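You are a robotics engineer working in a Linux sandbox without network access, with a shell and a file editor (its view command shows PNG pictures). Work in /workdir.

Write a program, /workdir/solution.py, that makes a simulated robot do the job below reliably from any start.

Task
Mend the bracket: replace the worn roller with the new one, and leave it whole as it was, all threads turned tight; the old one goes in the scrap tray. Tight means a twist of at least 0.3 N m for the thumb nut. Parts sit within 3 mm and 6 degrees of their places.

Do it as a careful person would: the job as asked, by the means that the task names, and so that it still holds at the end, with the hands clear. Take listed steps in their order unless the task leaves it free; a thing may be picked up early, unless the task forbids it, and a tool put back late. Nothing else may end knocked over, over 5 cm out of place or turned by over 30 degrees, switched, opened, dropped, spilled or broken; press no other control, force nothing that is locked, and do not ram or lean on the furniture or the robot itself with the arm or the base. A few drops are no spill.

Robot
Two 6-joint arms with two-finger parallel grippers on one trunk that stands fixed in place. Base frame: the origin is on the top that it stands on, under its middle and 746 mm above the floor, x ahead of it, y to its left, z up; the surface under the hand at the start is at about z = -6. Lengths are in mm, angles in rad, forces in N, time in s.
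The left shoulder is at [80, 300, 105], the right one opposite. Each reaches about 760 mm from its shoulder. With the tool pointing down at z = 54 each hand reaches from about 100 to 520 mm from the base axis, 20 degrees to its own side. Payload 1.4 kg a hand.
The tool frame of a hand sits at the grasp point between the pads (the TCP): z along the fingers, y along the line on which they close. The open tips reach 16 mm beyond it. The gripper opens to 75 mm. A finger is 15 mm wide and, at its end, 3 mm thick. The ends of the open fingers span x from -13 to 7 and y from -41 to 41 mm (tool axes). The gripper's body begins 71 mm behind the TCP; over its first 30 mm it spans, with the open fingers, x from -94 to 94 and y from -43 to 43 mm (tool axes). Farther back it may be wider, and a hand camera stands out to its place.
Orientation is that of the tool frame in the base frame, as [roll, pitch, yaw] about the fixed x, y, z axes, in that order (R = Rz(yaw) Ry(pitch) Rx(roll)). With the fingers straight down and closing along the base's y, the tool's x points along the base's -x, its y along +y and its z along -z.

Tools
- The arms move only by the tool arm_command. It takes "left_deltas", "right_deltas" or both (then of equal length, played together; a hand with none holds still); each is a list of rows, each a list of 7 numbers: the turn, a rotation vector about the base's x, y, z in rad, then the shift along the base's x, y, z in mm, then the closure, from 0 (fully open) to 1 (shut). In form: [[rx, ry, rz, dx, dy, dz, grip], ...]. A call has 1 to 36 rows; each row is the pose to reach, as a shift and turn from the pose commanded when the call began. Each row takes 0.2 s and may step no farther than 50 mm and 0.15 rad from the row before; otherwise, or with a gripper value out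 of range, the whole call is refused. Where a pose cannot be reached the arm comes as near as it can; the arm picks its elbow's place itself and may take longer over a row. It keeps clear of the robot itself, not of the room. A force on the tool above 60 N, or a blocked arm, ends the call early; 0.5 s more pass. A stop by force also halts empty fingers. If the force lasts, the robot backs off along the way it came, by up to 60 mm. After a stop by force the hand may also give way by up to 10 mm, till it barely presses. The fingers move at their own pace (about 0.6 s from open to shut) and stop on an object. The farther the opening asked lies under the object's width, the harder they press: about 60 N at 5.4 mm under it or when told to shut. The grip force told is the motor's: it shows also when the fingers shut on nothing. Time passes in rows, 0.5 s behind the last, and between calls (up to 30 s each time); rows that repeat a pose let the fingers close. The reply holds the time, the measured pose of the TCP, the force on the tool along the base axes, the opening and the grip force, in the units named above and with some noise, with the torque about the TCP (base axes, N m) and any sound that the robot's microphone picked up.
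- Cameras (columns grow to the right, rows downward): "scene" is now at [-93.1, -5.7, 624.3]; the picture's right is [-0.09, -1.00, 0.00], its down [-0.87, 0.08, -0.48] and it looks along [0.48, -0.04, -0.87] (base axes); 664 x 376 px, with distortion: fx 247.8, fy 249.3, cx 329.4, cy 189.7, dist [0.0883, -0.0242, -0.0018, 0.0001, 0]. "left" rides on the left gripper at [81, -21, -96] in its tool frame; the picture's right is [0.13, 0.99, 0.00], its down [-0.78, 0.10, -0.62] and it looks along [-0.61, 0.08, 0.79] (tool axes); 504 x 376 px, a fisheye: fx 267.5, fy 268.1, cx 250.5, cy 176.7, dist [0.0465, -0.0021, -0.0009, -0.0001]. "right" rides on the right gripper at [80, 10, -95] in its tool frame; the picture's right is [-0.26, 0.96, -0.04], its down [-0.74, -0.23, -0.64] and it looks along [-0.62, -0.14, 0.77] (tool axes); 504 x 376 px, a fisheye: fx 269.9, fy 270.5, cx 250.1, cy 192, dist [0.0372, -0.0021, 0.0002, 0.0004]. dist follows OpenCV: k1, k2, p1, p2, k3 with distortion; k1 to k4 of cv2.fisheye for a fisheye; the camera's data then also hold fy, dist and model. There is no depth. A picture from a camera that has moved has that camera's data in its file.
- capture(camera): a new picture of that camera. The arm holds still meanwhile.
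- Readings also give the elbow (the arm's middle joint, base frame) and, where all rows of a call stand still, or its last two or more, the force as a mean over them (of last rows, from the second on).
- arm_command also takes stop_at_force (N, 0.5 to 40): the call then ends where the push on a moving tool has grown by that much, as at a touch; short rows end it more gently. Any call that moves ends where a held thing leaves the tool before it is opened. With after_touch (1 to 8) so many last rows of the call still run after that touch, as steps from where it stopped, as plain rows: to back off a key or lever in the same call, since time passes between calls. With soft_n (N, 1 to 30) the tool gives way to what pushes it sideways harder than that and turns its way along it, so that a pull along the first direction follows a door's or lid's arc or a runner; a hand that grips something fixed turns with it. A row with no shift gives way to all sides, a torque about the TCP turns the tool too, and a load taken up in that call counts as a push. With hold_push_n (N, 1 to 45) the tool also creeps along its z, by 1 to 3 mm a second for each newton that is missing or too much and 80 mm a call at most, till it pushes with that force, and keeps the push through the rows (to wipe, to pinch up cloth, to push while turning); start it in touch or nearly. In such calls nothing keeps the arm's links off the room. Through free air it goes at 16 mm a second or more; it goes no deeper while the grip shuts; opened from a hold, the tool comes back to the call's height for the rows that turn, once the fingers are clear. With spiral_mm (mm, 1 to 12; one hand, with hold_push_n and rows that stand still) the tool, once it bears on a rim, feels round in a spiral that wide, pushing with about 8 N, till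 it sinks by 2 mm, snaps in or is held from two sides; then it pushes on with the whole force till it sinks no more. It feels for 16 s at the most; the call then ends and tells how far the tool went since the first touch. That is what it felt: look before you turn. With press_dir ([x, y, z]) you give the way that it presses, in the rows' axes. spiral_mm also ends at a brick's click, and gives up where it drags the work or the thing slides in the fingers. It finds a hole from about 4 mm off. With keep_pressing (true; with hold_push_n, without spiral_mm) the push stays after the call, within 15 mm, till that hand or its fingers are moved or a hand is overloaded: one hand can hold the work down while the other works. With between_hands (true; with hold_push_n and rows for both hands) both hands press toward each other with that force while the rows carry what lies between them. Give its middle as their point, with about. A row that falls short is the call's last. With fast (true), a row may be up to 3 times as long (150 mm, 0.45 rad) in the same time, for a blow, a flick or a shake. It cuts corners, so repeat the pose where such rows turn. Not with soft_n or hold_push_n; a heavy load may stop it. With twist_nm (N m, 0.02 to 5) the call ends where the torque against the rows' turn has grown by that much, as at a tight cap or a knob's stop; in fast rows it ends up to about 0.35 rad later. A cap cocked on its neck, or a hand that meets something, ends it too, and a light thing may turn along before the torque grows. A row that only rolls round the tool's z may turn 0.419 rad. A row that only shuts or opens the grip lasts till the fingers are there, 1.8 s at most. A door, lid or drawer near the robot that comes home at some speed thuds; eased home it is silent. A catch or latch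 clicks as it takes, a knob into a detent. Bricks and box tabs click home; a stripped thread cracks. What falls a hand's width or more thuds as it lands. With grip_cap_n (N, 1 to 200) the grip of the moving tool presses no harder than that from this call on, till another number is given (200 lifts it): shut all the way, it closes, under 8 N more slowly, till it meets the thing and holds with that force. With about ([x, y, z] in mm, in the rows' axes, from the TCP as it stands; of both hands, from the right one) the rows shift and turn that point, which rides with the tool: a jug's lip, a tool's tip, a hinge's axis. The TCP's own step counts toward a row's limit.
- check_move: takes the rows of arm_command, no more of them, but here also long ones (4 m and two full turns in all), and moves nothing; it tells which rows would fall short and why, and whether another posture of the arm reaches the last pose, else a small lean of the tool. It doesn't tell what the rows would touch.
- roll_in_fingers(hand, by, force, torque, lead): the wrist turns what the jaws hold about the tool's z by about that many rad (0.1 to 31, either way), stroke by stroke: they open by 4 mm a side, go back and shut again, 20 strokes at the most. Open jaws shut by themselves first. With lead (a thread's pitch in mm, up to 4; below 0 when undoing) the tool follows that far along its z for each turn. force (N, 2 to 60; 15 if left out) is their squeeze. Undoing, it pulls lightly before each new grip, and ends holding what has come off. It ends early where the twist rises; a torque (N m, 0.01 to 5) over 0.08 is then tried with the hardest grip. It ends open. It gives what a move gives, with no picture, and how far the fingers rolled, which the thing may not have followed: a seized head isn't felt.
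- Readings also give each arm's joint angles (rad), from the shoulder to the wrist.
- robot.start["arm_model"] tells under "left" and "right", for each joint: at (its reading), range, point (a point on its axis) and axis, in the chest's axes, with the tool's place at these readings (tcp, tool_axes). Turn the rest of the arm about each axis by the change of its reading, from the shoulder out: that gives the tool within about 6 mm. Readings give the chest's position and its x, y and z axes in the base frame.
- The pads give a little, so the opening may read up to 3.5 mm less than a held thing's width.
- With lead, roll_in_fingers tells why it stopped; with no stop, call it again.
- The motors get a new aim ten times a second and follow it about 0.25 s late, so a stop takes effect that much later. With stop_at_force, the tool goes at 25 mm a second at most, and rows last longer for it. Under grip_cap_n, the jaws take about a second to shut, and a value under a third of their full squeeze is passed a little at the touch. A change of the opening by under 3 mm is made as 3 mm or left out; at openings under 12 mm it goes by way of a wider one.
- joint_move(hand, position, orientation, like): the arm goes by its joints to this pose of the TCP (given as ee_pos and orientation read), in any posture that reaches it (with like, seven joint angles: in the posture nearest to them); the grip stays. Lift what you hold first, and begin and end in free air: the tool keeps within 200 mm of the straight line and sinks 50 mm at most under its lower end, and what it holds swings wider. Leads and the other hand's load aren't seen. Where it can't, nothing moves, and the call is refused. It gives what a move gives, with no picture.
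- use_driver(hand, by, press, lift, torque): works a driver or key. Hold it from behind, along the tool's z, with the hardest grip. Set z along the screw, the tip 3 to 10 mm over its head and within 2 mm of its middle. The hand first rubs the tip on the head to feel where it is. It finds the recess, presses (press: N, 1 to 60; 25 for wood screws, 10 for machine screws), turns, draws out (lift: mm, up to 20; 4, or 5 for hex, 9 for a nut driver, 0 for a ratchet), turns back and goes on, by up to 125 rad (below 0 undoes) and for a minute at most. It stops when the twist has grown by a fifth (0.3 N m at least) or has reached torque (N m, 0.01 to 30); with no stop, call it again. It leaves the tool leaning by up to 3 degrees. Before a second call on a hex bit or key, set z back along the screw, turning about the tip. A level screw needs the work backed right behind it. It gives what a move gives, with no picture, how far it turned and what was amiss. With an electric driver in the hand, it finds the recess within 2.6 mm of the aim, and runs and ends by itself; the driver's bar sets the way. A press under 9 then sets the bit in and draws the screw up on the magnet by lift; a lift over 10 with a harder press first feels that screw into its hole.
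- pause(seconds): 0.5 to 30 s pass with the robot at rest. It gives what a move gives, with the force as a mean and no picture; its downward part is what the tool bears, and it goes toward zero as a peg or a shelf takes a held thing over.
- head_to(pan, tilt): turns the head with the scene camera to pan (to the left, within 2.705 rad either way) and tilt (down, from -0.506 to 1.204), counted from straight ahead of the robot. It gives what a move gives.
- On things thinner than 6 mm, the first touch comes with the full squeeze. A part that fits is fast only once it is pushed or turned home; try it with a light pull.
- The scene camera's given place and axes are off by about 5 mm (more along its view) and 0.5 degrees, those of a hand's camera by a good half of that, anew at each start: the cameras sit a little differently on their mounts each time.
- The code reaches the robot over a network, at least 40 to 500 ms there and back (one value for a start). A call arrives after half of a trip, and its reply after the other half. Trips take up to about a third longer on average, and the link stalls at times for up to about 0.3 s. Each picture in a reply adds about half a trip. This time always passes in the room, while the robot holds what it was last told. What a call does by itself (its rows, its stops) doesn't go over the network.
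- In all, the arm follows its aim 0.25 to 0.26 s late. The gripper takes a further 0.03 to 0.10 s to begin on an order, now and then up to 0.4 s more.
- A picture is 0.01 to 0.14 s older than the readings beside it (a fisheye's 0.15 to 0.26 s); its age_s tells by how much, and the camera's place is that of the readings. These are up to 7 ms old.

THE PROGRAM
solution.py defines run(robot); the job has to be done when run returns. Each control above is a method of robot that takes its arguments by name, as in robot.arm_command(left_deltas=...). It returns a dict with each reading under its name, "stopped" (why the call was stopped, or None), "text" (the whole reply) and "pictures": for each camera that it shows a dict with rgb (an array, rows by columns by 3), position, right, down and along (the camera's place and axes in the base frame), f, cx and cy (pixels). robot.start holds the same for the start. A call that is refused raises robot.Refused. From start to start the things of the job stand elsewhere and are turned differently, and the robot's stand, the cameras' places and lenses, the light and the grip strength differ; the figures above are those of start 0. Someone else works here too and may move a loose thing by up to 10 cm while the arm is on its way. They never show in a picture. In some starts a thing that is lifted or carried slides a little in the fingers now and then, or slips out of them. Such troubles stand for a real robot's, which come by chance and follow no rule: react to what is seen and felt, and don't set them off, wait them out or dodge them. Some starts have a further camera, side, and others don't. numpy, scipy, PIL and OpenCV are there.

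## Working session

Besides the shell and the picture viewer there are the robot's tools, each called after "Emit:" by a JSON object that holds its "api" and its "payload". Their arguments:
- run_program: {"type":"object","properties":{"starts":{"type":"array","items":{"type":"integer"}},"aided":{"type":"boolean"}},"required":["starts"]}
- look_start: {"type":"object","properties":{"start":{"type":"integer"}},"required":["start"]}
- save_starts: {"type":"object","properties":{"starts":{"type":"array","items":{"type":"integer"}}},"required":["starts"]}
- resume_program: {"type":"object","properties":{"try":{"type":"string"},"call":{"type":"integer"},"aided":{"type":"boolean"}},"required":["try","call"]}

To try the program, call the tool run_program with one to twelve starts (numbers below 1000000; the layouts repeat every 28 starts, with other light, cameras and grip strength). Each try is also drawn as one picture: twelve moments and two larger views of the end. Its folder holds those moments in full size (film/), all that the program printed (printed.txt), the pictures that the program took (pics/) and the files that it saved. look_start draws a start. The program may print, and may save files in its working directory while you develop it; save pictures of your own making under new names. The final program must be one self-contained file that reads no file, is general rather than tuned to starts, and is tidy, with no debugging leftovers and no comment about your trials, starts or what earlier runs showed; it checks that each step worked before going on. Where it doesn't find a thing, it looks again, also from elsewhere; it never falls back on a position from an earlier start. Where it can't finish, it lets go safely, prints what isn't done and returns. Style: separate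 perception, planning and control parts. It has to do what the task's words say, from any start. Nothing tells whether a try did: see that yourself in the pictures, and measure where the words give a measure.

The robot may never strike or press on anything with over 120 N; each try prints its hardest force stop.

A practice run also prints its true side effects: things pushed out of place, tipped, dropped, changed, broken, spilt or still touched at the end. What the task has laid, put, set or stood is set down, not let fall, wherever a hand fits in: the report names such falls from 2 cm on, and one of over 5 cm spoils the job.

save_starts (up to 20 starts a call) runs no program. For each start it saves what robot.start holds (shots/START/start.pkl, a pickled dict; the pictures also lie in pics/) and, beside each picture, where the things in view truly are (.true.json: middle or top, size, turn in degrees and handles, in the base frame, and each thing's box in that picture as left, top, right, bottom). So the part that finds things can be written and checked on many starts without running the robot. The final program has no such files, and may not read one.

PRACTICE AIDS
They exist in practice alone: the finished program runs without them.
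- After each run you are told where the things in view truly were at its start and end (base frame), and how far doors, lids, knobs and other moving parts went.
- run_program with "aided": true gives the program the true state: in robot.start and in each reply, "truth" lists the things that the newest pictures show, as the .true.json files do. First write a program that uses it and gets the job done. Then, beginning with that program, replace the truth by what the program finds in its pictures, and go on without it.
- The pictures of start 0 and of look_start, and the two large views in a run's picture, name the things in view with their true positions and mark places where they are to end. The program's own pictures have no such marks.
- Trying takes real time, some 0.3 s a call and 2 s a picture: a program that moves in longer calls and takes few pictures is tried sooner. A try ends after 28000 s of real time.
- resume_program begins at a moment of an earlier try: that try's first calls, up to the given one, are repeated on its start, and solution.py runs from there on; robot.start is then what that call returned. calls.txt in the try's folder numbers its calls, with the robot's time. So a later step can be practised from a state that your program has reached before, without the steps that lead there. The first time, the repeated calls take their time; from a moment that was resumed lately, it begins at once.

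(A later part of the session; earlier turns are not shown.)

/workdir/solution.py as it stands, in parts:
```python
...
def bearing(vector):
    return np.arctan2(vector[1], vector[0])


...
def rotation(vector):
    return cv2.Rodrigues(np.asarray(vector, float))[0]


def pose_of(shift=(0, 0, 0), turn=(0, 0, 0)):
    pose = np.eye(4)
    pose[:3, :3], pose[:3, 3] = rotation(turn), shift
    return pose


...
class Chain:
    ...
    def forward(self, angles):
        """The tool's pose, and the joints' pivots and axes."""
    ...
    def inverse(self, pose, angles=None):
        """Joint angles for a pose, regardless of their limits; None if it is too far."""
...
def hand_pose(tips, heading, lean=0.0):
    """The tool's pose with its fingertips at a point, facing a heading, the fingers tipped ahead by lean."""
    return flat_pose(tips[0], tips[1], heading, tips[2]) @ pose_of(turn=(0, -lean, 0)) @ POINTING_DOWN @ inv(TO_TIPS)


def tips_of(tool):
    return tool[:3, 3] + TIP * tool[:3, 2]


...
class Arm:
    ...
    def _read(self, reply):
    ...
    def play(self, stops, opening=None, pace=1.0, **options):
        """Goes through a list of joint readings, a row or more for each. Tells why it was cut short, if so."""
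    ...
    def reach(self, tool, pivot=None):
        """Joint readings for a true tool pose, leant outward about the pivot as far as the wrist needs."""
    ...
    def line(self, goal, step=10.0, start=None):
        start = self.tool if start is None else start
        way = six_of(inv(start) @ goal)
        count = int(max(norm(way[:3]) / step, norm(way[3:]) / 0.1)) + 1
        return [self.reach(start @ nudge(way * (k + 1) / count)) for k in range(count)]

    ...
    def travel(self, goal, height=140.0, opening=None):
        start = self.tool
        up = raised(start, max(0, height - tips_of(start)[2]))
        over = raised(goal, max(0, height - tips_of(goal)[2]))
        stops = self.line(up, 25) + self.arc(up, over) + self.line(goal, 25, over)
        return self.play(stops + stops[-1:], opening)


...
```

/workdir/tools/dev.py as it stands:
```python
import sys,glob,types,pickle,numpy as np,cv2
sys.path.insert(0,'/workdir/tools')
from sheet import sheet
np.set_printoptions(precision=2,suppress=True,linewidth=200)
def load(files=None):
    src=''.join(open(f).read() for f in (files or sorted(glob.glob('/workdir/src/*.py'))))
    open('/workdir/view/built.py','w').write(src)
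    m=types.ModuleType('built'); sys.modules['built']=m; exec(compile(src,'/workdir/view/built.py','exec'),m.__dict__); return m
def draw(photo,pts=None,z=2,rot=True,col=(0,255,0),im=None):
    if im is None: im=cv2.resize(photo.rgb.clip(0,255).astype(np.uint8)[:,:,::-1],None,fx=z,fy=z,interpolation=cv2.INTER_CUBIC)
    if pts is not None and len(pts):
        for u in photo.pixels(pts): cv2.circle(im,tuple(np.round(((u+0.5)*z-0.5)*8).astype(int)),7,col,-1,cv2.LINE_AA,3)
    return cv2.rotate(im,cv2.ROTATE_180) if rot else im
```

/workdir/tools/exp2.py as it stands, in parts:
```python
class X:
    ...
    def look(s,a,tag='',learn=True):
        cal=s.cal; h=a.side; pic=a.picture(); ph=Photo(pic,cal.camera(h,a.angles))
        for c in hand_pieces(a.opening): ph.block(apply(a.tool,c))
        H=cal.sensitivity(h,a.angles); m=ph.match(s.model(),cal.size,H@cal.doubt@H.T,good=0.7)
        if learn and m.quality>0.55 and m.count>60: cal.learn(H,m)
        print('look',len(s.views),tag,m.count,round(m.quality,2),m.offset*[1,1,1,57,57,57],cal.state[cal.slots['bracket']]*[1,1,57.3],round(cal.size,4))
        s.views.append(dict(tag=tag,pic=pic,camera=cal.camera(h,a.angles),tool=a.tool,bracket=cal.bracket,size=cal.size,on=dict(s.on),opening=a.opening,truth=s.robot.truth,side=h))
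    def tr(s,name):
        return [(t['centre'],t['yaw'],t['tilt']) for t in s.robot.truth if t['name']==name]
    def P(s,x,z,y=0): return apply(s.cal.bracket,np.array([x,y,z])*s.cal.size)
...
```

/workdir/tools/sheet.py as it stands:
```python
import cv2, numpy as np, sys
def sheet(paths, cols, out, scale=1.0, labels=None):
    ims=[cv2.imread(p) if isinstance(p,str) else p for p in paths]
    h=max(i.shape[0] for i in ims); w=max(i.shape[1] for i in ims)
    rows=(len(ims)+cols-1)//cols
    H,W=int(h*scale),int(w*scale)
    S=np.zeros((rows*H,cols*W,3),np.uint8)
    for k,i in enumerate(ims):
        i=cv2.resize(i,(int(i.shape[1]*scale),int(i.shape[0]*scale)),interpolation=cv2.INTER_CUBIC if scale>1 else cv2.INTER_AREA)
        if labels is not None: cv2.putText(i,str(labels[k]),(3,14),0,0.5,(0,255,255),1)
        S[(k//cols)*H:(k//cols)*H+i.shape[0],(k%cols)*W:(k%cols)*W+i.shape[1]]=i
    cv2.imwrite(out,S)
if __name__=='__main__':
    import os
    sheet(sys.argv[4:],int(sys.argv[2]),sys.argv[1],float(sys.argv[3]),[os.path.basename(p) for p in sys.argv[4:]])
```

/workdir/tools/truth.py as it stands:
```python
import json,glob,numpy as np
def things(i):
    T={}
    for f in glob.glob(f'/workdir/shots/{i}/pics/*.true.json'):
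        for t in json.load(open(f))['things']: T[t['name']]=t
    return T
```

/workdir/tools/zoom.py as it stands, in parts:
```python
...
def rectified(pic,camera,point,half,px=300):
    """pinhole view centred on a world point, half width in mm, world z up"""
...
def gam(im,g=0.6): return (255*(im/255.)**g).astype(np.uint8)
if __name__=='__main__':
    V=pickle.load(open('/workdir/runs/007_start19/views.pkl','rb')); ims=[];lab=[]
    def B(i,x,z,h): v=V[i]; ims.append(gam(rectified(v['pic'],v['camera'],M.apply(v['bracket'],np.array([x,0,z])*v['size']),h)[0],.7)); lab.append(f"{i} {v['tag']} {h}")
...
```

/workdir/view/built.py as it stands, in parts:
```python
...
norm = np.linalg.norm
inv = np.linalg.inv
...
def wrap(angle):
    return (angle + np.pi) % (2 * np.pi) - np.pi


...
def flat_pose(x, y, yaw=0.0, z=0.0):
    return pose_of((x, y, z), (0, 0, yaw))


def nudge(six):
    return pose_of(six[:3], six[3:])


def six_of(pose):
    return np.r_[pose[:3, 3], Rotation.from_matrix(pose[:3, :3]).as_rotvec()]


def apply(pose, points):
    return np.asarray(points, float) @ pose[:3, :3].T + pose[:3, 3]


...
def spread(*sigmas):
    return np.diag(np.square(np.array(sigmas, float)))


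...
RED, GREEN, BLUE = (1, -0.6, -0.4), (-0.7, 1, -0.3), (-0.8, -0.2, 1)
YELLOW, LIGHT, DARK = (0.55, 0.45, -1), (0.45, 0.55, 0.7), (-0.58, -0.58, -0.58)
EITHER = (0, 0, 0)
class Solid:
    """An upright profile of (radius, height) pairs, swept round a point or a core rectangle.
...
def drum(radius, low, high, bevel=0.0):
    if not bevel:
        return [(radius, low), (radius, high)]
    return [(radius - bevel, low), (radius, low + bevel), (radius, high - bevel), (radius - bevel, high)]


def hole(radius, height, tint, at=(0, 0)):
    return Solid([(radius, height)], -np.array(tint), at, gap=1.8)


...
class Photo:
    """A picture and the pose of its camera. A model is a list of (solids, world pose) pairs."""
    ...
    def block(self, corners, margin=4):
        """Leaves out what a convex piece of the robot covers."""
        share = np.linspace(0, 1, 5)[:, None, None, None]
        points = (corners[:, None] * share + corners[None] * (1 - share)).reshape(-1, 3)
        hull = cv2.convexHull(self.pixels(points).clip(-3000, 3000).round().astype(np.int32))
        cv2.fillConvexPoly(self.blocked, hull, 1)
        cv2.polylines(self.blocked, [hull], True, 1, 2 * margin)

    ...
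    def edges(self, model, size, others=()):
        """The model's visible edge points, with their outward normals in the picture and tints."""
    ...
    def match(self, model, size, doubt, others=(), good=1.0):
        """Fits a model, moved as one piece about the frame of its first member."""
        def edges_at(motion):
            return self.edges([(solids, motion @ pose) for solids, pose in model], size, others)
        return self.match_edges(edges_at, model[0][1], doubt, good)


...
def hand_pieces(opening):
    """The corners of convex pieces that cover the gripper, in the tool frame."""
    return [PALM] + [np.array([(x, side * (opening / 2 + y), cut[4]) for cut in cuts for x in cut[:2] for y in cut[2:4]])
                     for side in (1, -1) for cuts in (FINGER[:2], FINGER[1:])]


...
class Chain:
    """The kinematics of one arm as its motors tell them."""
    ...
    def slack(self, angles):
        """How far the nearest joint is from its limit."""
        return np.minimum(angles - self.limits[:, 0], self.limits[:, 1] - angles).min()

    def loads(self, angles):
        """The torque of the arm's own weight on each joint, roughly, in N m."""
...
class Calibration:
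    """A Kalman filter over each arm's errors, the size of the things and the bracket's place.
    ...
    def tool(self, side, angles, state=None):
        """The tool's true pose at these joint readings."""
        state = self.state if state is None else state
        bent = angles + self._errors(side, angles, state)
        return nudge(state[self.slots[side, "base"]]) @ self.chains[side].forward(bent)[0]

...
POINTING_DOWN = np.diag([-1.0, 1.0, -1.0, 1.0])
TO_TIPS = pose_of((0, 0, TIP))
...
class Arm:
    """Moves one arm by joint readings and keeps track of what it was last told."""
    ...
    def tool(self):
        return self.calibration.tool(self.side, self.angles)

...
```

View /workdir/view/s.png

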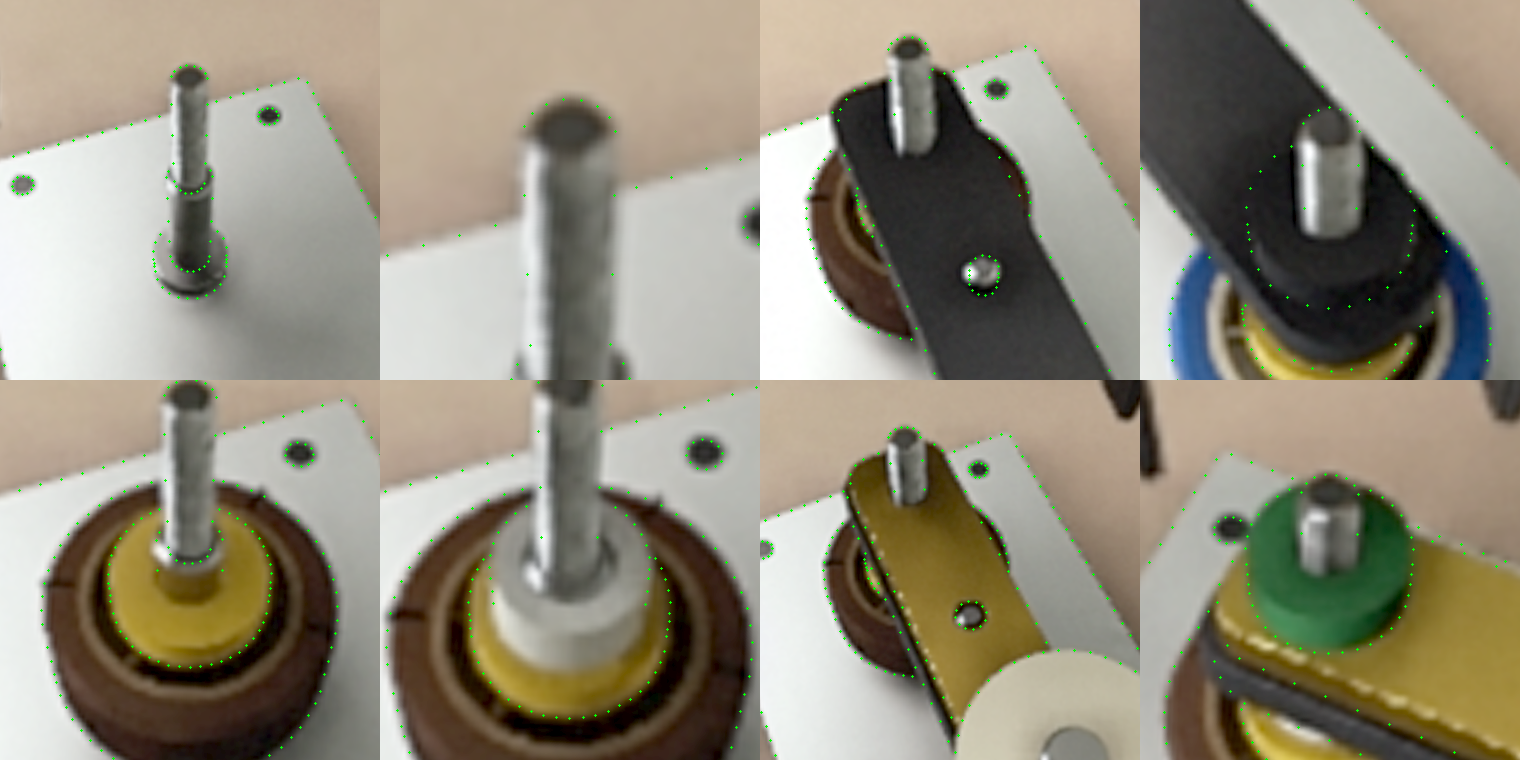

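```bash
cd /workdir && sed -n '1,/^def run/p' tools/exp2.py | head -n -1 > tools/expx.py && cat > tools/exp3.py <<'E'
def run(robot):
    import pickle
    st,log=pickle.load(open('/workdir/runs/007_start19/log.pkl','rb')); print(list(robot.start))
    robot.start=st; x=X(robot); a=x.arms['right']; cal=x.cal
    a._read(robot.pause(seconds=0.5))
    O=a.chain.forward(a.aim)[0]
    for n,kw,r,_ in log:
        if n=='arm_command':
            d=np.array(kw['right_deltas'][-1]); O[:3,:3]=rotation(d[:3])@O[:3,:3]; O[:3,3]+=d[3:6]
    a.aim=a.chain.inverse(O,a.angles); print((a.angles-a.aim)*1000)
    x.on={k:v for k,v in x.on.items() if k in('roller','ringB','spacerB')}
    az=bearing(x.P(0,0)-a.chain.foot); azp=bearing(x.P(-95,0)-a.chain.foot)
    for px,z,rel in ((70,150,-0.8),(-70,150,1.0),(-80,135,-0.5)):
        a.travel(hand_pose(x.P(px,z),az+rel),130); x.look(a,'cal')
    def err(): return (a.chain.forward(a.angles)[0]-a.chain.forward(a.aim)[0])[:3,3]
    for px,y,z in ((-95,0,150),(-95,0,120),(-95,0,150),(-95,-40,150)):
        a.play(a.line(hand_pose(x.P(px,z,y),azp),10)); print('move',a.reply['time'],err())
        for k in range(5):
            a.play([a.aim]); print('   ',a.reply['time'],err(),(a.angles-a.aim)*1000)
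    a.travel(hand_pose(x.P(-95,125),azp),125,30)
    base=a.aim
    for d in ((.5,0,0),(1,0,0),(1.5,0,0),(2,0,0),(2,.5,0),(2,1,0),(2,1.5,0),(2,2,0),(1,1,0),(0,0,0),(0,0,0),(0,0,0)):
        a.play([a.chain.inverse(pose_of(d)@a.chain.forward(base)[0],base)]); print('step',d,err()+d,(a.angles-a.aim)*1000)
    a.play(a.line(hand_pose(x.P(-95,85),azp))); a.play([a.aim],0,grip_cap_n=60); x.st(a,'grip')
    for z in range(88,125,4):
        a.play([a.reach(hand_pose(x.P(-95,z),azp))]*4); x.st(a,f'pull {z}')
        if tips_of(a.tool)[2]/cal.size>90: break
    a.play(a.line(hand_pose(x.P(-95,85),azp),3)); x.look(a); print(x.tr('bracket plate'))
    for y in range(3,25,3):
        a.play([a.reach(hand_pose(x.P(-95,85,y),azp))]*4); x.st(a,f'push {y}')
    x.look(a,learn=False); print(x.tr('bracket plate'))
E
cat src/*.py tools/expx.py tools/exp3.py tools/rec.py > solution.py; tail -3 runs/007_start19/calls.txt | cut -c1-200
```

```text
408 599.0 s capture
409 602.8 s arm_command
410 602.9 s capture
```

Emit:
{"api": "resume_program", "payload": {"try": "007_start19", "call": 410, "aided": true}}

```text
start 19: the program ran to its end; ended at 675 s after 65 calls; force stops 0; side effects: dr plate is still touched; picture: runs/008_start19/film.png
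truly, at the start (base frame, mm): bracket plate middle [320.0, -123.0, 48.0], turned -80.0 degrees; new roller middle [404.0, -357.0, 8.0], turned -69.0 degrees; roller middle [336.0, -211.0, 31.0], turned -80.0 degrees; nylon spacer middle [304.0, -34.0, 56.0], turned -80.0 degrees; axle brace middle [320.0, -123.0, 71.0], turned -80.0 degrees; idler arm middle [311.0, -74.0, 88.0], turned -80.0 degrees; damping bush middle [336.0, -211.0, 83.0], turned -80.0 degrees; retaining ring middle [304.0, -34.0, 46.0], turned -80.0 degrees; retaining ring middle [336.0, -211.0, 46.0], turned -80.0 degrees; thumb nut middle [304.0, -34.0, 97.0], turned -80.0 degrees; thumb nut middle [336.0, -211.0, 97.0], turned -80.0 degrees; worn roller middle [304.0, -34.0, 31.0], turned -80.0 degrees; scrap top [483.0, 239.0, 1.0], turned -99.0 degrees; scrap tray middle [483.0, 239.0, 10.0], turned -99.0 degrees; leaflet middle [662.0, -284.0, 126.0], turned -84.0 degrees
truly, at the end (base frame, mm): bracket plate middle [328.0, -112.0, 48.0], turned -83.0 degrees; new roller middle [404.0, -357.0, 8.0], turned -69.0 degrees; roller middle [339.0, -201.0, 31.0], turned -83.0 degrees; nylon spacer middle [183.0, -464.0, 2.0], turned -178.0 degrees; nylon spacer middle [339.0, -201.0, 56.0], turned -83.0 degrees; axle brace middle [466.0, -200.0, 5.0], turned -80.0 degrees; idler arm middle [446.0, -30.0, 13.0], turned -80.0 degrees; damping bush middle [214.0, -434.0, 1.0], turned -142.0 degrees; retaining ring middle [148.0, -486.0, 1.0], turned 173.0 degrees; retaining ring middle [339.0, -201.0, 46.0], turned -83.0 degrees; thumb nut middle [263.0, -323.0, 6.0], turned -26.0 degrees; thumb nut middle [256.0, -364.0, 6.0], turned 2.0 degrees; worn roller middle [80.0, -504.0, 8.0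], turned 150.0 degrees; scrap top [483.0, 239.0, 1.0], turned -99.0 degrees; scrap tray middle [483.0, 239.0, 10.0], turned -99.0 degrees; leaflet middle [662.0, -284.0, 126.0], turned -84.0 degrees
01  0.04] open 6.7 50.5
pull 88 tips [-94.33  -0.87  82.61] lag [  0.16  -0.42  21.47 -17.09   0.26   0.18] F [-1.2 -2.4 -1.4] T [ 0.1  -0.04  0.01] open 6.7 50.1
pull 92 tips [-93.95  -1.17  82.92] lag [ -0.03  -1.77  37.5  -30.79   0.29  -0.01] F [-2.7 -1.5 -6.4] T [0.01 0.06 0.06] open 6.7 50.4
pull 96 tips [-95.15  -0.02  83.26] lag [  0.83  14.47  27.57 -28.09   0.46   0.86] F [-1.  -2.1 -5.9] T [0.04 0.05 0.02] open 6.7 49.5
pull 100 tips [-95.22   0.21  83.79] lag [  0.99  14.34  40.73 -41.19   0.55  -0.98] F [-1.  -1.  -7.6] T [0.06 0.03 0.06] open 6.7 50.1
pull 104 tips [-96.27   1.94  84.1 ] lag [  0.07  24.    39.76 -47.84  -0.44   0.1 ] F [-0.5 -1.  -7.6] T [0.06 0.09 0.05] open 6.7 49.8
pull 108 tips [-98.78   2.3   87.8 ] lag [  1.32  23.72  40.23 -53.89  -7.54  -0.65] F [ 0.  -0.2 -8.7] T [0.12 0.15 0.04] open 6.7 50.3
pull 112 tips [-99.98   2.72  89.86] lag [  0.84  25.68  44.27 -60.8  -12.54  -1.13] F [ 0.7 -1.4 -9.2] T [0.21 0.16 0.03] open 6.7 49.9
pull 116 tips [-101.78    2.8    93.77] lag [  0.1   26.    43.71 -63.37 -21.58  -1.87] F [-0.6 -1.6 -8.2] T [0.25 0.21 0.06] open 6.7 50.0
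look 3  236 0.94 [-8.11  3.29 -0.06  0.38  0.75 -0.55] [ 320.14 -118.13  -79.  ] 0.9509
[([320.0, -112.0, 48.0], -80.0, 0)]
push 3 tips [-99.58   1.15  83.21] lag [  6.58  -5.46  17.86 -14.3   -2.04  -1.13] F [-1.5  0.4 -1.5] T [-0.09 -0.12  0.06] open 6.7 49.4
push 6 tips [-99.77   1.89  83.63] lag [11.68 -2.54  8.54 -6.97 -7.26  7.67] F [-2.8  1.2 -1.1] T [-0.28 -0.19  0.03] open 6.7 50.0
push 9 tips [-99.38   3.61  83.47] lag [ 12.43  -8.06  17.81 -10.87  -7.23  10.42] F [-2.2  1.  -1. ] T [-0.18 -0.23  0.03] open 6.7 50.3
push 12 tips [-99.16   5.71  83.41] lag [ 13.09  -9.8   21.15 -10.64  -7.13  12.08] F [-2.7  1.9 -0.3] T [-0.22 -0.23  0.02] open 6.7 50.2
push 15 tips [-99.01   7.73  83.69] lag [ 12.99 -11.74  23.62  -9.29  -9.02  13.99] F [-1.2  1.6 -0.6] T [-0.24 -0.22  0.05] open 6.7 50.4
push 18 tips [-98.58  10.46  83.55] lag [ 12.28 -13.07  26.55 -10.06  -8.92  15.29] F [-3.1  1.1  0. ] T [-0.27 -0.22 -0.02] open 6.7 49.7
push 21 tips [-98.38  13.27  83.72] lag [ 12.37 -12.59  25.58  -7.82  -8.67  13.38] F [-2.1  0.  -0.9] T [-0.17 -0.28  0.04] open 6.7 50.4
push 24 tips [-98.59  15.61  83.87] lag [ 13.56 -12.62  25.43  -5.82  -8.52  14.57] F [-2.8  0.  -0.7] T [-0.24 -0.23  0.  ] open 6.7 49.9
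look 4  242 0.48 [-3.84  2.38  0.19  0.33  0.22  0.54] [ 320.14 -118.13  -79.  ] 0.9509
[([328.0, -112.0, 48.0], -83.0, 0)]
real 56 in calls 54 cpu 3
```

```bash
cd /workdir && head -44 runs/008_start19/printed.txt | cut -c1-150
```

```text
['stopped', 'text', 'time', 'left_ee_pos', 'left_orientation', 'left_ft_force', 'left_torque', 'left_opening', 'left_grip_force', 'left_joint angles',
[ 0.95 -0.68 10.58 -8.2   1.91 -2.26]
look 0 cal 275 0.98 [  9.77 -10.38  -9.07  -2.96  -2.26   2.55] [ 322.58 -122.34  -78.73] 0.9535
look 1 cal 131 0.97 [-0.33  1.63  3.23  0.62 -0.19  0.08] [ 322.56 -119.91  -78.53] 0.9635
look 2 cal 344 0.95 [ 2.94  0.93 -0.38  0.05  0.29 -0.13] [ 321.53 -120.88  -78.78] 0.9413
move 617.0 [-0.15 -0.75 -4.09]
    617.8 [ 0.05 -0.95 -4.29] [ -2.72  -0.95  19.63 -12.51  -0.87   3.25]
    618.6 [ 0.05 -0.95 -4.29] [ -2.72  -0.95  19.63 -12.51  -0.87   3.25]
    619.4 [ 0.05 -0.95 -4.29] [ -2.72  -0.95  19.63 -12.51  -0.87   3.25]
    620.2 [ 0.05 -0.95 -4.29] [ -2.72  -0.95  19.63 -12.51  -0.87   3.25]
    621.0 [ 0.05 -0.95 -4.29] [ -2.72  -0.95  19.63 -12.51  -0.87   3.25]
move 622.2 [-0.29 -0.84 -0.09]
    623.0 [-0.09 -0.94  0.11] [ -3.12 -12.92  17.88 -13.29  -3.06   0.85]
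    623.8 [-0.09 -0.94  0.11] [ -3.12 -12.92  17.88 -13.29  -3.06   0.85]
    624.6 [-0.09 -0.94  0.11] [ -3.12 -12.92  17.88 -13.29  -3.06   0.85]
    625.4 [-0.09 -0.94  0.11] [ -3.12 -12.92  17.88 -13.29  -3.06   0.85]
    626.1 [-0.09 -0.94  0.11] [ -3.12 -12.92  17.88 -13.29  -3.06   0.85]
move 627.3 [-0.29 -0.52 -3.83]
    628.1 [-0.29 -0.52 -3.93] [ -0.62  -2.18  19.78 -13.19   0.41   3.41]
    628.9 [-0.29 -0.52 -3.93] [ -0.62  -2.18  19.78 -13.19   0.41   3.41]
    629.7 [-0.29 -0.52 -3.93] [ -0.62  -2.18  19.78 -13.19   0.41   3.41]
    630.5 [-0.29 -0.52 -3.93] [ -0.62  -2.18  19.78 -13.19   0.41   3.41]
    631.3 [-0.29 -0.52 -3.93] [ -0.62  -2.18  19.78 -13.19   0.41   3.41]
move 632.7 [ 0.27 -0.51 -3.23]
    633.5 [ 0.27 -0.61 -3.13] [ -2.67  -1.49  15.11 -11.28  -2.49  -3.14]
    634.3 [ 0.27 -0.61 -3.13] [ -2.67  -1.49  15.11 -11.28  -2.49  -3.14]
    635.1 [ 0.27 -0.61 -3.13] [ -2.67  -1.49  15.11 -11.28  -2.49  -3.14]
    635.9 [ 0.27 -0.61 -3.13] [ -2.67  -1.49  15.11 -11.28  -2.49  -3.14]
    636.7 [ 0.27 -0.61 -3.13] [ -2.67  -1.49  15.11 -11.28  -2.49  -3.14]
step (0.5, 0, 0) [ 0.61 -0.15 -2.27] [-0.03 -1.42 11.46 -9.52  1.   -0.22]
step (1, 0, 0) [ 0.51  0.25 -1.97] [  1.72  -3.98  13.82 -11.27   0.93   1.53]
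step (1.5, 0, 0) [ 0.52  0.26 -1.97] [  2.63  -5.62  16.37 -12.14   0.91   2.44]
step (2, 0, 0) [ 1.01 -0.25 -1.97] [  1.55  -7.4   19.15 -13.11   0.9    3.37]
step (2, 0.5, 0) [ 0.81  0.65 -1.77] [  2.82  -6.56  17.05 -11.87   0.91   2.63]
step (2, 1, 0) [ 1.21  0.55 -1.47] [  0.65  -9.47  19.96 -13.93  -0.11   0.47]
step (2, 1.5, 0) [ 1.61  1.45 -1.07] [  0.6   -6.38  13.58 -10.64  -0.11   0.41]
step (2, 2, 0) [ 1.61  1.55 -0.97] [ -0.07  -7.78  15.38 -11.06  -0.1   -0.26]
step (1, 1, 0) [ 1.22  1.55 -1.26] [ 0.51 -2.26  7.95 -9.12 -0.1   0.32]
step (0, 0, 0) [-0.39 -0.75 -4.37] [ -0.87   1.17  17.19 -10.83  -0.81  -1.05]
step (0, 0, 0) [-0.39 -0.75 -4.47] [ -0.87   1.1   17.7  -11.27  -0.81  -1.05]
step (0, 0, 0) [-0.39 -0.75 -4.47] [ -0.87   1.1   17.7  -11.27  -0.81  -1.05]
grip tips [-94.47  -0.48  82.51] lag [ 0.26 -0.81 10.86 -8.12  1.21  0.27] F [1.  0.9 1.2] T [-0.05  0.01  0.04] open 6.7 50.5
pull 88 tips [-94.33  -0.87  82.61] lag [  0.16  -0.42  21.47 -17.09   0.26   0.18] F [-1.2 -2.4 -1.4] T [ 0.1  -0.04  0.01] open 6.7 50.1
pull 92 tips [-93.95  -1.17  82.92] lag [ -0.03  -1.77  37.5  -30.79   0.29  -0.01] F [-2.7 -1.5 -6.4] T [0.01 0.06 0.06] open 6.7 50.4
```

```bash
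cd /workdir && cat > tools/t_reach.py <<'E'
import sys; sys.path.insert(0,'/workdir/tools')
from dev import *
M=load(); from built import *
from truth import things
st=pickle.load(open('shots/0/start.pkl','rb'))
class R: start=st
cal=Calibration(st); A={h:Arm(R,h,cal) for h in('left','right')}
def extra(a,T):
    try: q=a.reach(T)
    except Trouble: return 99
    return np.degrees(norm(six_of(inv(T)@cal.tool(a.side,q))[3:]))+(100 if a.chain.slack(q)<0.01 else 0)
a=A['left']
print([(r,round(extra(a,hand_pose(a.chain.foot+[r,0,15],0)))) for r in range(440,760,30)])
for i in range(28):
    T=things(i); p=T['bracket plate']; s=p['size'][0]/300; B=flat_pose(*p['centre'][:2],np.radians(p['yaw']))
    P=lambda x,y=0,z=0: apply(B,np.array([x,y,z])*s)
    w,h=(A['left'],A['right']) if i==23 else (A['right'],A['left'])
    toA=bearing(P(-1)-P(0))
    def best(x,z,hd): 
        e=[(round(extra(w,hand_pose(P(x,0,z),hd,l)),1),abs(l),l) for l in (0,.1,-.1,.2,-.2,.3)]; m=min(e); return (float(e[0][0]),float(m[0]),m[2])
    print(i,p['centre'][:2],p['yaw'],'helper dA,dEnd,d0',[round(norm(P(x)-h.chain.foot)) for x in(-95,-138,0)],'dir in bracket',round(np.degrees(wrap(bearing(h.chain.foot-P(-95))-toA))),'work dir',round(np.degrees(wrap(bearing(w.chain.foot-P(-95))-toA))),'brace',best(0,120,toA),'idler',best(-55,120,toA))
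E
python tools/t_reach.py
```

```text
[(440, 0), (470, 6), (500, 11), (530, 17), (560, 23), (590, 29), (620, 34), (650, 40), (680, 52), (710, 57), (740, 63)]
0 [299.0, -125.0] -73.0 helper dA,dEnd,d0 [400, 361, 488] dir in bracket 15 work dir 124 brace (0.0, 0.0, 0) idler (0.0, 0.0, 0)
1 [321.0, -100.0] -62.0 helper dA,dEnd,d0 [390, 350, 478] dir in bracket 6 work dir 114 brace (0.0, 0.0, 0) idler (0.0, 0.0, 0)
2 [199.0, -149.0] -71.0 helper dA,dEnd,d0 [382, 342, 470] dir in bracket -2 work dir 136 brace (0.0, 0.0, 0) idler (0.0, 0.0, 0)
3 [349.0, -181.0] -37.0 helper dA,dEnd,d0 [478, 442, 561] dir in bracket -26 work dir 76 brace (0.0, 0.0, 0) idler (0.0, 0.0, 0)
4 [274.0, -145.0] -50.0 helper dA,dEnd,d0 [407, 368, 494] dir in bracket -17 work dir 105 brace (0.0, 0.0, 0) idler (0.0, 0.0, 0)
5 [421.0, -146.0] -46.0 helper dA,dEnd,d0 [482, 441, 574] dir in bracket -6 work dir 83 brace (0.0, 0.0, 0) idler (0.0, 0.0, 0)
6 [249.0, -76.0] -46.0 helper dA,dEnd,d0 [335, 297, 421] dir in bracket -22 work dir 113 brace (0.0, 0.0, 0) idler (0.0, 0.0, 0)
7 [361.0, -207.0] -103.0 helper dA,dEnd,d0 [527, 502, 590] dir in bracket 51 work dir 132 brace (0.0, 0.0, 0) idler (0.0, 0.0, 0)
8 [389.0, -139.0] -93.0 helper dA,dEnd,d0 [484, 458, 549] dir in bracket 47 work dir 130 brace (0.0, 0.0, 0) idler (0.0, 0.0, 0)
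9 [383.0, -80.0] -80.0 helper dA,dEnd,d0 [420, 386, 499] dir in bracket 37 work dir 126 brace (0.0, 0.0, 0) idler (3.1, 0.0, 0.2)
10 [427.0, -210.0] -76.0 helper dA,dEnd,d0 [548, 512, 628] dir in bracket 25 work dir 103 brace (0.0, 0.0, 0) idler (0.0, 0.0, 0)
11 [381.0, -95.0] -69.0 helper dA,dEnd,d0 [423, 384, 509] dir in bracket 22 work dir 114 brace (0.0, 0.0, 0) idler (0.0, 0.0, 0)
12 [330.0, -195.0] -71.0 helper dA,dEnd,d0 [474, 433, 564] dir in bracket 11 work dir 110 brace (0.0, 0.0, 0) idler (0.0, 0.0, 0)
13 [365.0, -240.0] -142.0 helper dA,dEnd,d0 [613, 615, 620] dir in bracket 90 work dir 159 brace (0.0, 0.0, 0) idler (0.0, 0.0, 0)
14 [419.0, -121.0] -51.0 helper dA,dEnd,d0 [465, 425, 553] dir in bracket 2 work dir 90 brace (0.0, 0.0, 0) idler (0.0, 0.0, 0)
15 [249.0, -73.0] -145.0 helper dA,dEnd,d0 [415, 420, 418] dir in bracket 94 work dir -168 brace (0.0, 0.0, 0) idler (0.0, 0.0, 0)
16 [333.0, -116.0] -162.0 helper dA,dEnd,d0 [528, 546, 498] dir in bracket 115 work dir -167 brace (0.0, 0.0, 0) idler (0.0, 0.0, 0)
17 [254.0, -55.0] -28.0 helper dA,dEnd,d0 [333, 304, 405] dir in bracket -42 work dir 96 brace (0.0, 0.0, 0) idler (0.0, 0.0, 0)
18 [391.0, -235.0] -61.0 helper dA,dEnd,d0 [535, 492, 629] dir in bracket 3 work dir 88 brace (0.0, 0.0, 0) idler (0.0, 0.0, 0)
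19 [320.0, -123.0] -80.0 helper dA,dEnd,d0 [415, 379, 497] dir in bracket 26 work dir 127 brace (0.0, 0.0, 0) idler (0.0, 0.0, 0)
20 [416.0, -154.0] -109.0 helper dA,dEnd,d0 [534, 518, 577] dir in bracket 65 work dir 140 brace (0.0, 0.0, 0) idler (3.5, 0.0, 0.1)
21 [375.0, -153.0] -121.0 helper dA,dEnd,d0 [522, 512, 552] dir in bracket 75 work dir 153 brace (0.0, 0.0, 0) idler (0.9, 0.0, 0.1)
22 [339.0, -129.0] -44.0 helper dA,dEnd,d0 [421, 380, 512] dir in bracket -16 work dir 92 brace (0.0, 0.0, 0) idler (0.0, 0.0, 0)
23 [415.0, 70.0] -110.0 helper dA,dEnd,d0 [598, 637, 513] dir in bracket 160 work dir 90 brace (0.0, 0.0, 0) idler (0.0, 0.0, 0)
24 [359.0, -154.0] -78.0 helper dA,dEnd,d0 [458, 421, 544] dir in bracket 26 work dir 118 brace (0.0, 0.0, 0) idler (0.0, 0.0, 0)
25 [276.0, -200.0] -79.0 helper dA,dEnd,d0 [457, 417, 545] dir in bracket 15 work dir 123 brace (0.0, 0.0, 0) idler (0.0, 0.0, 0)
26 [378.0, -214.0] -73.0 helper dA,dEnd,d0 [514, 474, 604] dir in bracket 17 work dir 104 brace (0.0, 0.0, 0) idler (0.0, 0.0, 0)
27 [414.0, -67.0] -58.0 helper dA,dEnd,d0 [421, 381, 510] dir in bracket 15 work dir 103 brace (0.9, 0.8, 0.1) idler (1.9, 0.1, 0.3)
```

```bash
cd /workdir && ls runs/007_start19/film | head -20; python - <<'E'
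import sys; sys.path.insert(0,'/workdir/tools')
from dev import *
M=load(); from built import *
st=pickle.load(open('shots/2/start.pkl','rb'))
c=Chain(st,'right'); T,p,ax=c.forward(c.rest); print(apply(inv(T),p)); print(ax@T[:3,:3]); print(c.limits)
import os
fs=sorted(glob.glob('runs/007_start19/film/*')); print(cv2.imread(fs[0]).shape)
sheet([fs[9],fs[-1]],2,'view/s.png',1)
E
```

```text
00_0s.png
01_23s.png
02_56s.png
03_84s.png
04_111s.png
05_145s.png
06_196s.png
07_249s.png
08_310s.png
09_386s.png
10_504s.png
11_603s.png
[[ 335.03   -2.84   68.15]
 [ 316.4    -2.55   26.61]
 [ 206.81   -1.24 -213.66]
 [ -43.95    0.24 -240.29]
 [ -83.43    0.13 -166.26]
 [ -43.97    0.01 -131.03]]
[[ 0.03  0.   -1.  ]
 [ 0.01  1.    0.  ]
 [ 0.01  1.    0.  ]
 [ 0.01  1.    0.  ]
 [ 1.   -0.01 -0.  ]
 [-0.   -0.    1.  ]]
[[-2.58  3.02]
 [-1.54  2.06]
 [ 0.03  3.05]
 [-1.54  1.54]
 [ 0.03  3.11]
 [-2.06  2.06]]
(400, 640, 3)
```

View /workdir/view/s.png

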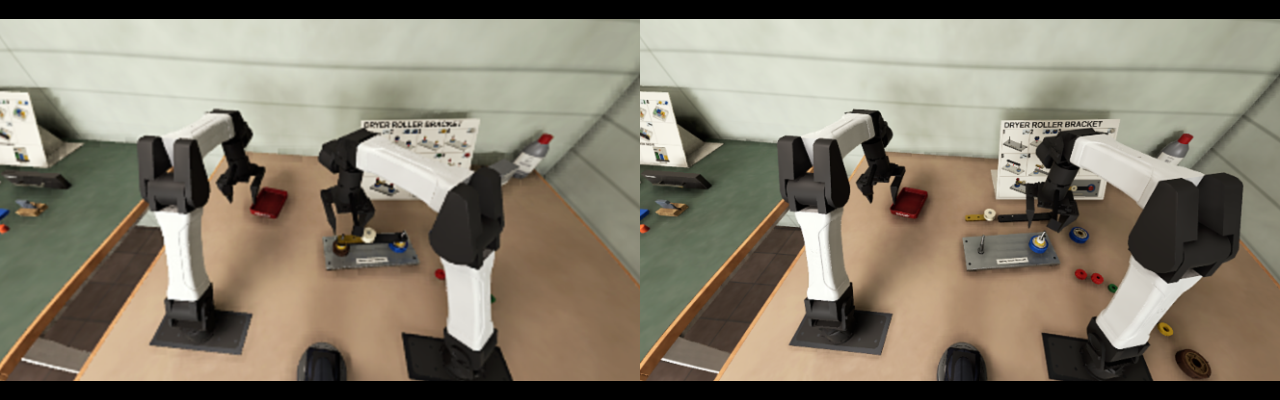

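```bash
cd /workdir && cat > src/c_parts.py <<'E'
class Kind:
    """A sort of part: its solids from its underside up, where the fingertips go and how hard they squeeze."""

    def __init__(self, solids, colour, grip_height, squeeze, grip_x=0.0):
        self.solids, self.colour, self.squeeze = solids, colour, squeeze
        self.grip_point = np.array([grip_x, 0.0, grip_height])
        self.is_round = not solids[0].core.any()
        self.width = 2 * (solids[0].radius + solids[0].core[1])
        self.height = max(solid.profile[-1, 1] for solid in solids)


# The bracket's frame lies on the table under the middle of the plate; the idler sits on the post at -x.
POST_X, PIN_X, PULLEY_X = 95.0, -58.0, -15.9
PLATE_TOP, SHANK_TOP, POST_TOP = 15.45, 67.2, 109.0
THREAD_PITCH, THREAD_LENGTH = 1.25, 6.3

PLATE = [Solid([(0, PLATE_TOP)], EITHER, core=(149.9, 59.9)),
         Solid([(0, PLATE_TOP)], EITHER, (0, -41.9), core=(50.2, 8.2)),
         Solid(drum(1, 0, PLATE_TOP - 0.5), None, core=(149, 59), gap=50)]
PLATE += [hole(3.4, PLATE_TOP, LIGHT, (x, y)) for x in (-138.4, 138.4) for y in (-42, 42)]
PLATE += [Solid(drum(*section), None, (x, 0)) for x in (-POST_X, POST_X)
          for section in ((11, PLATE_TOP, 24), (6, 24, SHANK_TOP), (4, SHANK_TOP, POST_TOP))]

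ROLLER = Kind([Solid(drum(27.75, 0, 24.2, 2), BLUE), hole(19.5, 24.2, BLUE)], BLUE, 14.0, 25)
WORN_ROLLER = Kind([Solid(drum(27.75, 0, 24.2, 2), DARK)], DARK, 14.0, 25)
RING = Kind([Solid(drum(14.65, 0, 8.1), YELLOW, gap=2)], YELLOW, 4.5, 40)
SPACER = Kind([Solid(drum(11.05, 0, 12.1), EITHER, gap=2)], LIGHT, 6.0, 20)
BRACE = Kind([Solid(drum(11.2, 0, 10), DARK, core=(100.7, 3.5)), Solid(drum(12, 10, 18.1), None, (POST_X, 0)),
              Solid(drum(2.8, 10, 17), LIGHT, (PIN_X, 0), gap=1.5)], DARK, 3.5, 50)
IDLER = Kind([Solid(drum(7.3, 0, 8), YELLOW, (-57.5, 0), core=(44.5, 5.55)), hole(3.55, 8, YELLOW, (PIN_X, 0)),
              hole(4.5, 8, YELLOW, (-POST_X, 0)), Solid(drum(21, 8.9, 31.4), LIGHT, (PULLEY_X, 0)),
              Solid(drum(6.05, 31.4, 32.6), DARK, (PULLEY_X, 0), gap=2)], YELLOW, 4.5, 50, -50.0)
BUSH = Kind([Solid(drum(11.45, 0, 8.8), GREEN, gap=2)], GREEN, 5.0, 15)
NUT = Kind([Solid(drum(14.55, 5.8, 20, 1), RED, gap=2), hole(3.9, 20, RED), Solid(drum(9, 0, 5.8), None)],
           RED, 9.5, 20)

# What sits on a post from the bottom up, each with the height of its underside.
SEATS = {ROLLER: 23.8, WORN_ROLLER: 23.8, RING: 48.4, SPACER: 56.5, BRACE: 69.0, IDLER: 79.0, BUSH: 87.1, NUT: 96.0}


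E
cat > tools/t_hand.py <<'E'
import sys; sys.path.insert(0,'/workdir/tools')
from zoom import *
from built import *
V=pickle.load(open('/workdir/runs/007_start19/views.pkl','rb')); s=0.944; ims=[]; lab=[]
K=dict(nut=NUT,bush=BUSH,idler=IDLER,brace=BRACE,spacer=SPACER,ring=RING,worn=WORN_ROLLER)
gz={6:5.4,9:5.1,13:1.7,14:1.7,18:1,19:1,28:0.5,29:0.5,38:0,39:0,48:1.1,49:1.1,58:.9,59:.9,68:8.6,69:8.6}
def show(v,ph,k,pose,tag):
    im,to=rectified(v['pic'],v['camera'],apply(pose,[k.grip_point[0],0,k.height/2]),k.width*.7 if k.is_round else 60,300); im=gam(im,.6)
    for u in to(ph.edges([(k.solids,pose)],s)[0]): cv2.circle(im,tuple(u.round().astype(int)),1,(0,255,0),-1)
    ims.append(im); lab.append(tag)
for i,v in enumerate(V):
    t=v['tag'].split()
    if t[0] not in('up','held','table'): continue
    k=K[t[1].rstrip('AB')]; ph=Photo(v['pic'],v['camera'])
    for c in hand_pieces(v['opening']): ph.block(apply(v['tool'],c),2)
    pose=v['tool']@TO_TIPS@POINTING_DOWN@flat_pose(0,0,np.pi)@pose_of(-np.array([-51 if k is IDLER else 0,0,gz.get(i,0)])*s)
    if t[0]=='table': pose=flat_pose(*pose[:2,3],bearing(pose[:3,0])); d=spread(3,3,2,.003,.003,.03)
    else: d=spread(2,1,2,.005,.01,.02)
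    m=ph.match([(k.solids,pose)],s,d,good=0.8); print(i,v['tag'],m.count,round(m.quality,2),m.offset*[1,1,1,57,57,57],np.sqrt(np.diag(inv(m.information+inv(d))))[:3])
    if i in(6,13,28,30,38,40,48,58,68): show(v,ph,k,pose@nudge(m.offset),v['tag'])
v=V[6]; ph=Photo(v['pic'],v['camera']); pose=flat_pose(406,-354); m=ph.match([(ROLLER.solids,pose)],s,spread(5,5,1,.003,.003,.003)); print(m.quality,m.offset); show(v,ph,ROLLER,pose@nudge(m.offset),'new')
sheet(ims,5,'/workdir/view/s.png',1,lab)
E
python tools/t_hand.py
```

```text
6 held nut 40 0.72 [-1.12  0.24 -1.28 -0.04 -0.01 -0.  ] [0.43 0.17 0.55]
7 table nut 62 0.93 [-2.73  0.69 -0.91  0.01 -0.04 -0.  ] [0.33 0.11 0.51]
9 held nut 41 0.83 [-1.48  0.19 -0.53  0.01 -0.05 -0.  ] [0.4  0.15 0.45]
10 table nut 62 0.94 [-4.35  0.69 -1.06  0.   -0.03 -0.  ] [0.32 0.1  0.48]
13 up bushA 22 0.53 [-0.21  0.02 -0.89 -0.01  0.08  0.  ] [0.99 0.27 1.57]
14 held bush 23 0.77 [ 0.33  0.19 -0.18 -0.    0.09  0.  ] [0.47 0.17 0.65]
15 table bush 42 0.92 [-1.31  1.92 -0.89 -0.01  0.01  0.  ] [0.35 0.11 0.58]
18 up bushB 22 0.76 [ 0.2  -0.04 -0.52 -0.    0.08  0.  ] [0.52 0.18 0.75]
19 held bush 23 0.81 [ 0.11  0.2  -0.56 -0.    0.06  0.  ] [0.45 0.16 0.62]
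20 table bush 42 0.96 [-1.03  1.54 -0.56  0.    0.    0.  ] [0.35 0.1  0.56]
28 up idler 101 0.54 [ 0.39  0.12 -0.94 -0.09  0.16  0.  ] [0.14 0.16 0.22]
29 held idler 101 0.75 [ 0.26 -0.02 -1.08 -0.27  0.34 -0.15] [0.1  0.11 0.15]
30 table idler 128 0.93 [-1.79  0.33 -0.5   0.01  0.08 -0.31] [0.12 0.1  0.21]
38 up brace 73 0.86 [-0.54  0.02  1.11 -0.01 -0.13  0.19] [0.7  0.07 0.27]
39 held brace 73 0.8 [-0.37  0.15  1.   -0.02  0.1   0.3 ] [0.73 0.08 0.3 ]
40 table brace 105 0.78 [ 0.92 -0.64  1.71  0.01  0.03  0.09] [0.58 0.06 0.4 ]
48 up spacerA 22 0.95 [-1.09  0.26 -0.94 -0.    0.01 -0.  ] [0.39 0.12 0.47]
49 held spacer 21 0.95 [-0.77  0.25 -0.37 -0.02 -0.   -0.  ] [0.38 0.14 0.47]
50 table spacer 42 0.93 [-0.45  2.27 -0.2   0.02 -0.01  0.  ] [0.34 0.11 0.55]
58 up ringA 32 0.63 [-2.47  0.23 -3.07 -0.04 -0.08 -0.  ] [0.57 0.2  0.86]
59 held ring 31 0.95 [-1.32  0.22 -1.36 -0.07 -0.04 -0.  ] [0.36 0.12 0.46]
60 table ring 54 1.0 [-3.06  0.89 -1.02  0.   -0.01 -0.  ] [0.26 0.08 0.42]
68 up worn 49 1.0 [ 1.77  0.03  0.17 -0.02 -0.03 -0.  ] [0.19 0.07 0.2 ]
69 held worn 49 0.98 [ 1.89  0.01  0.34 -0.01 -0.07 -0.  ] [0.19 0.07 0.2 ]
70 table worn 66 0.92 [ 0.81  0.11  2.01  0.01 -0.01 -0.  ] [0.13 0.07 0.21]
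0.6629589203523378 [-0.52 -0.81  0.43  0.   -0.    0.  ]
```

View /workdir/view/s.png

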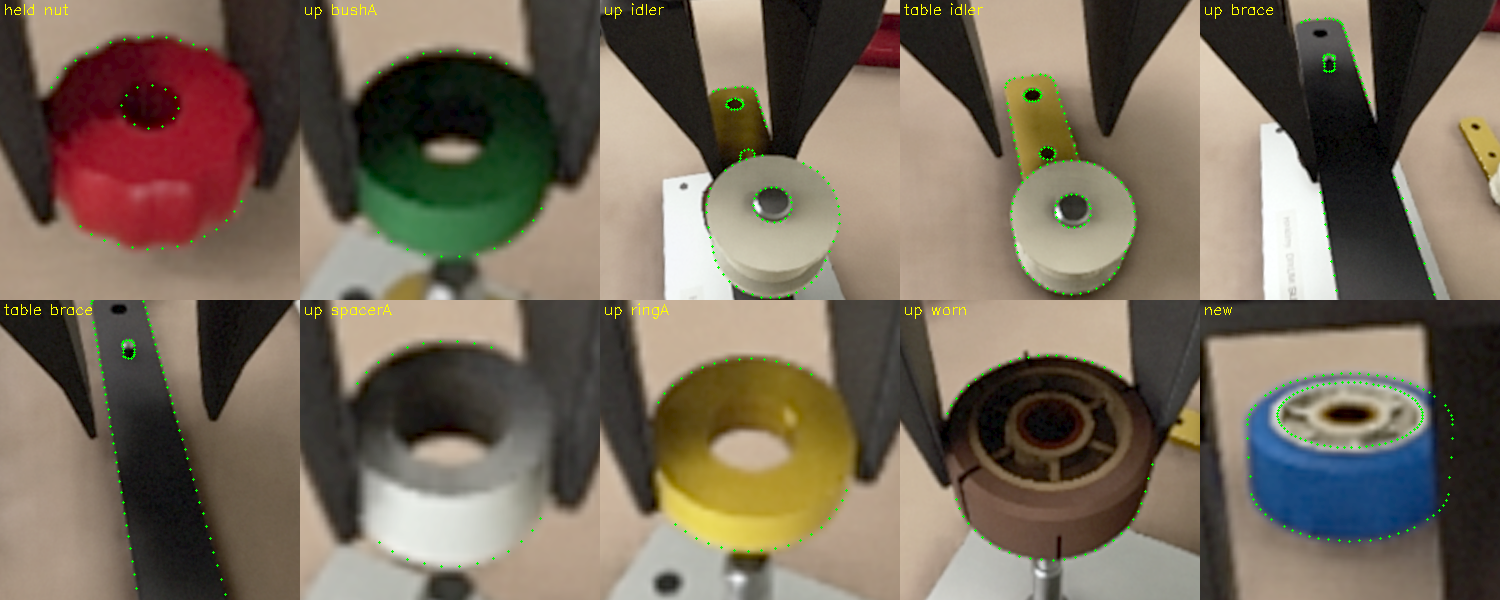

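```bash
cd /workdir && cat > tools/t_stiff.py <<'E'
import sys; sys.path.insert(0,'/workdir/tools')
from dev import *
M=load(); from built import *
st,log=pickle.load(open('runs/007_start19/log.pkl','rb')); log=log+pickle.load(open('runs/008_start19/log.pkl','rb'))[1]
class R: start=st
cal=Calibration(st); a=Arm(R,'right',cal); O=a.chain.forward(a.aim)[0]; L=[];T=[];G=[]
for n,kw,r,_ in log:
    if n=='arm_command':
        d=np.array(kw['right_deltas'][-1]); O[:3,:3]=rotation(d[:3])@O[:3,:3]; O[:3,3]+=d[3:6]; a._read(r)
        aim=a.chain.inverse(O,a.angles); tool,p,ax=a.chain.forward(a.angles)
        L.append(a.angles-aim); T.append((ax*(np.cross(tool[:3,3]-p,a.force)/1000+a.torque)).sum(1)); G.append(a.chain.loads(a.angles))
L=np.array(L);T=np.array(T);G=np.array(G)
for j in range(6):
    A=np.c_[L[:,j],G[:,j],np.ones(len(L))]; c=np.linalg.lstsq(A,T[:,j],rcond=None)[0]; print(j,c,'res',(T[:,j]-A@c).std(),'lag std',L[:,j].std())
E
python tools/t_stiff.py
```

```text
0 [37.05  0.    0.03] res 0.230918121231984 lag std 0.0030315507385928826
1 [37.47  0.09 -0.67] res 0.4818447566183097 lag std 0.00633793917219779
2 [36.97 -0.23  0.91] res 0.43496458946706634 lag std 0.009453135560411732
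3 [-1.64  0.1  -0.09] res 0.27277436262846627 lag std 0.008936776072643978
4 [7.51 1.35 0.03] res 0.10524083428720063 lag std 0.0031521168051696067
5 [    2.86 73432.66    -0.  ] res 0.051265270837976384 lag std 0.004408541422653228
```

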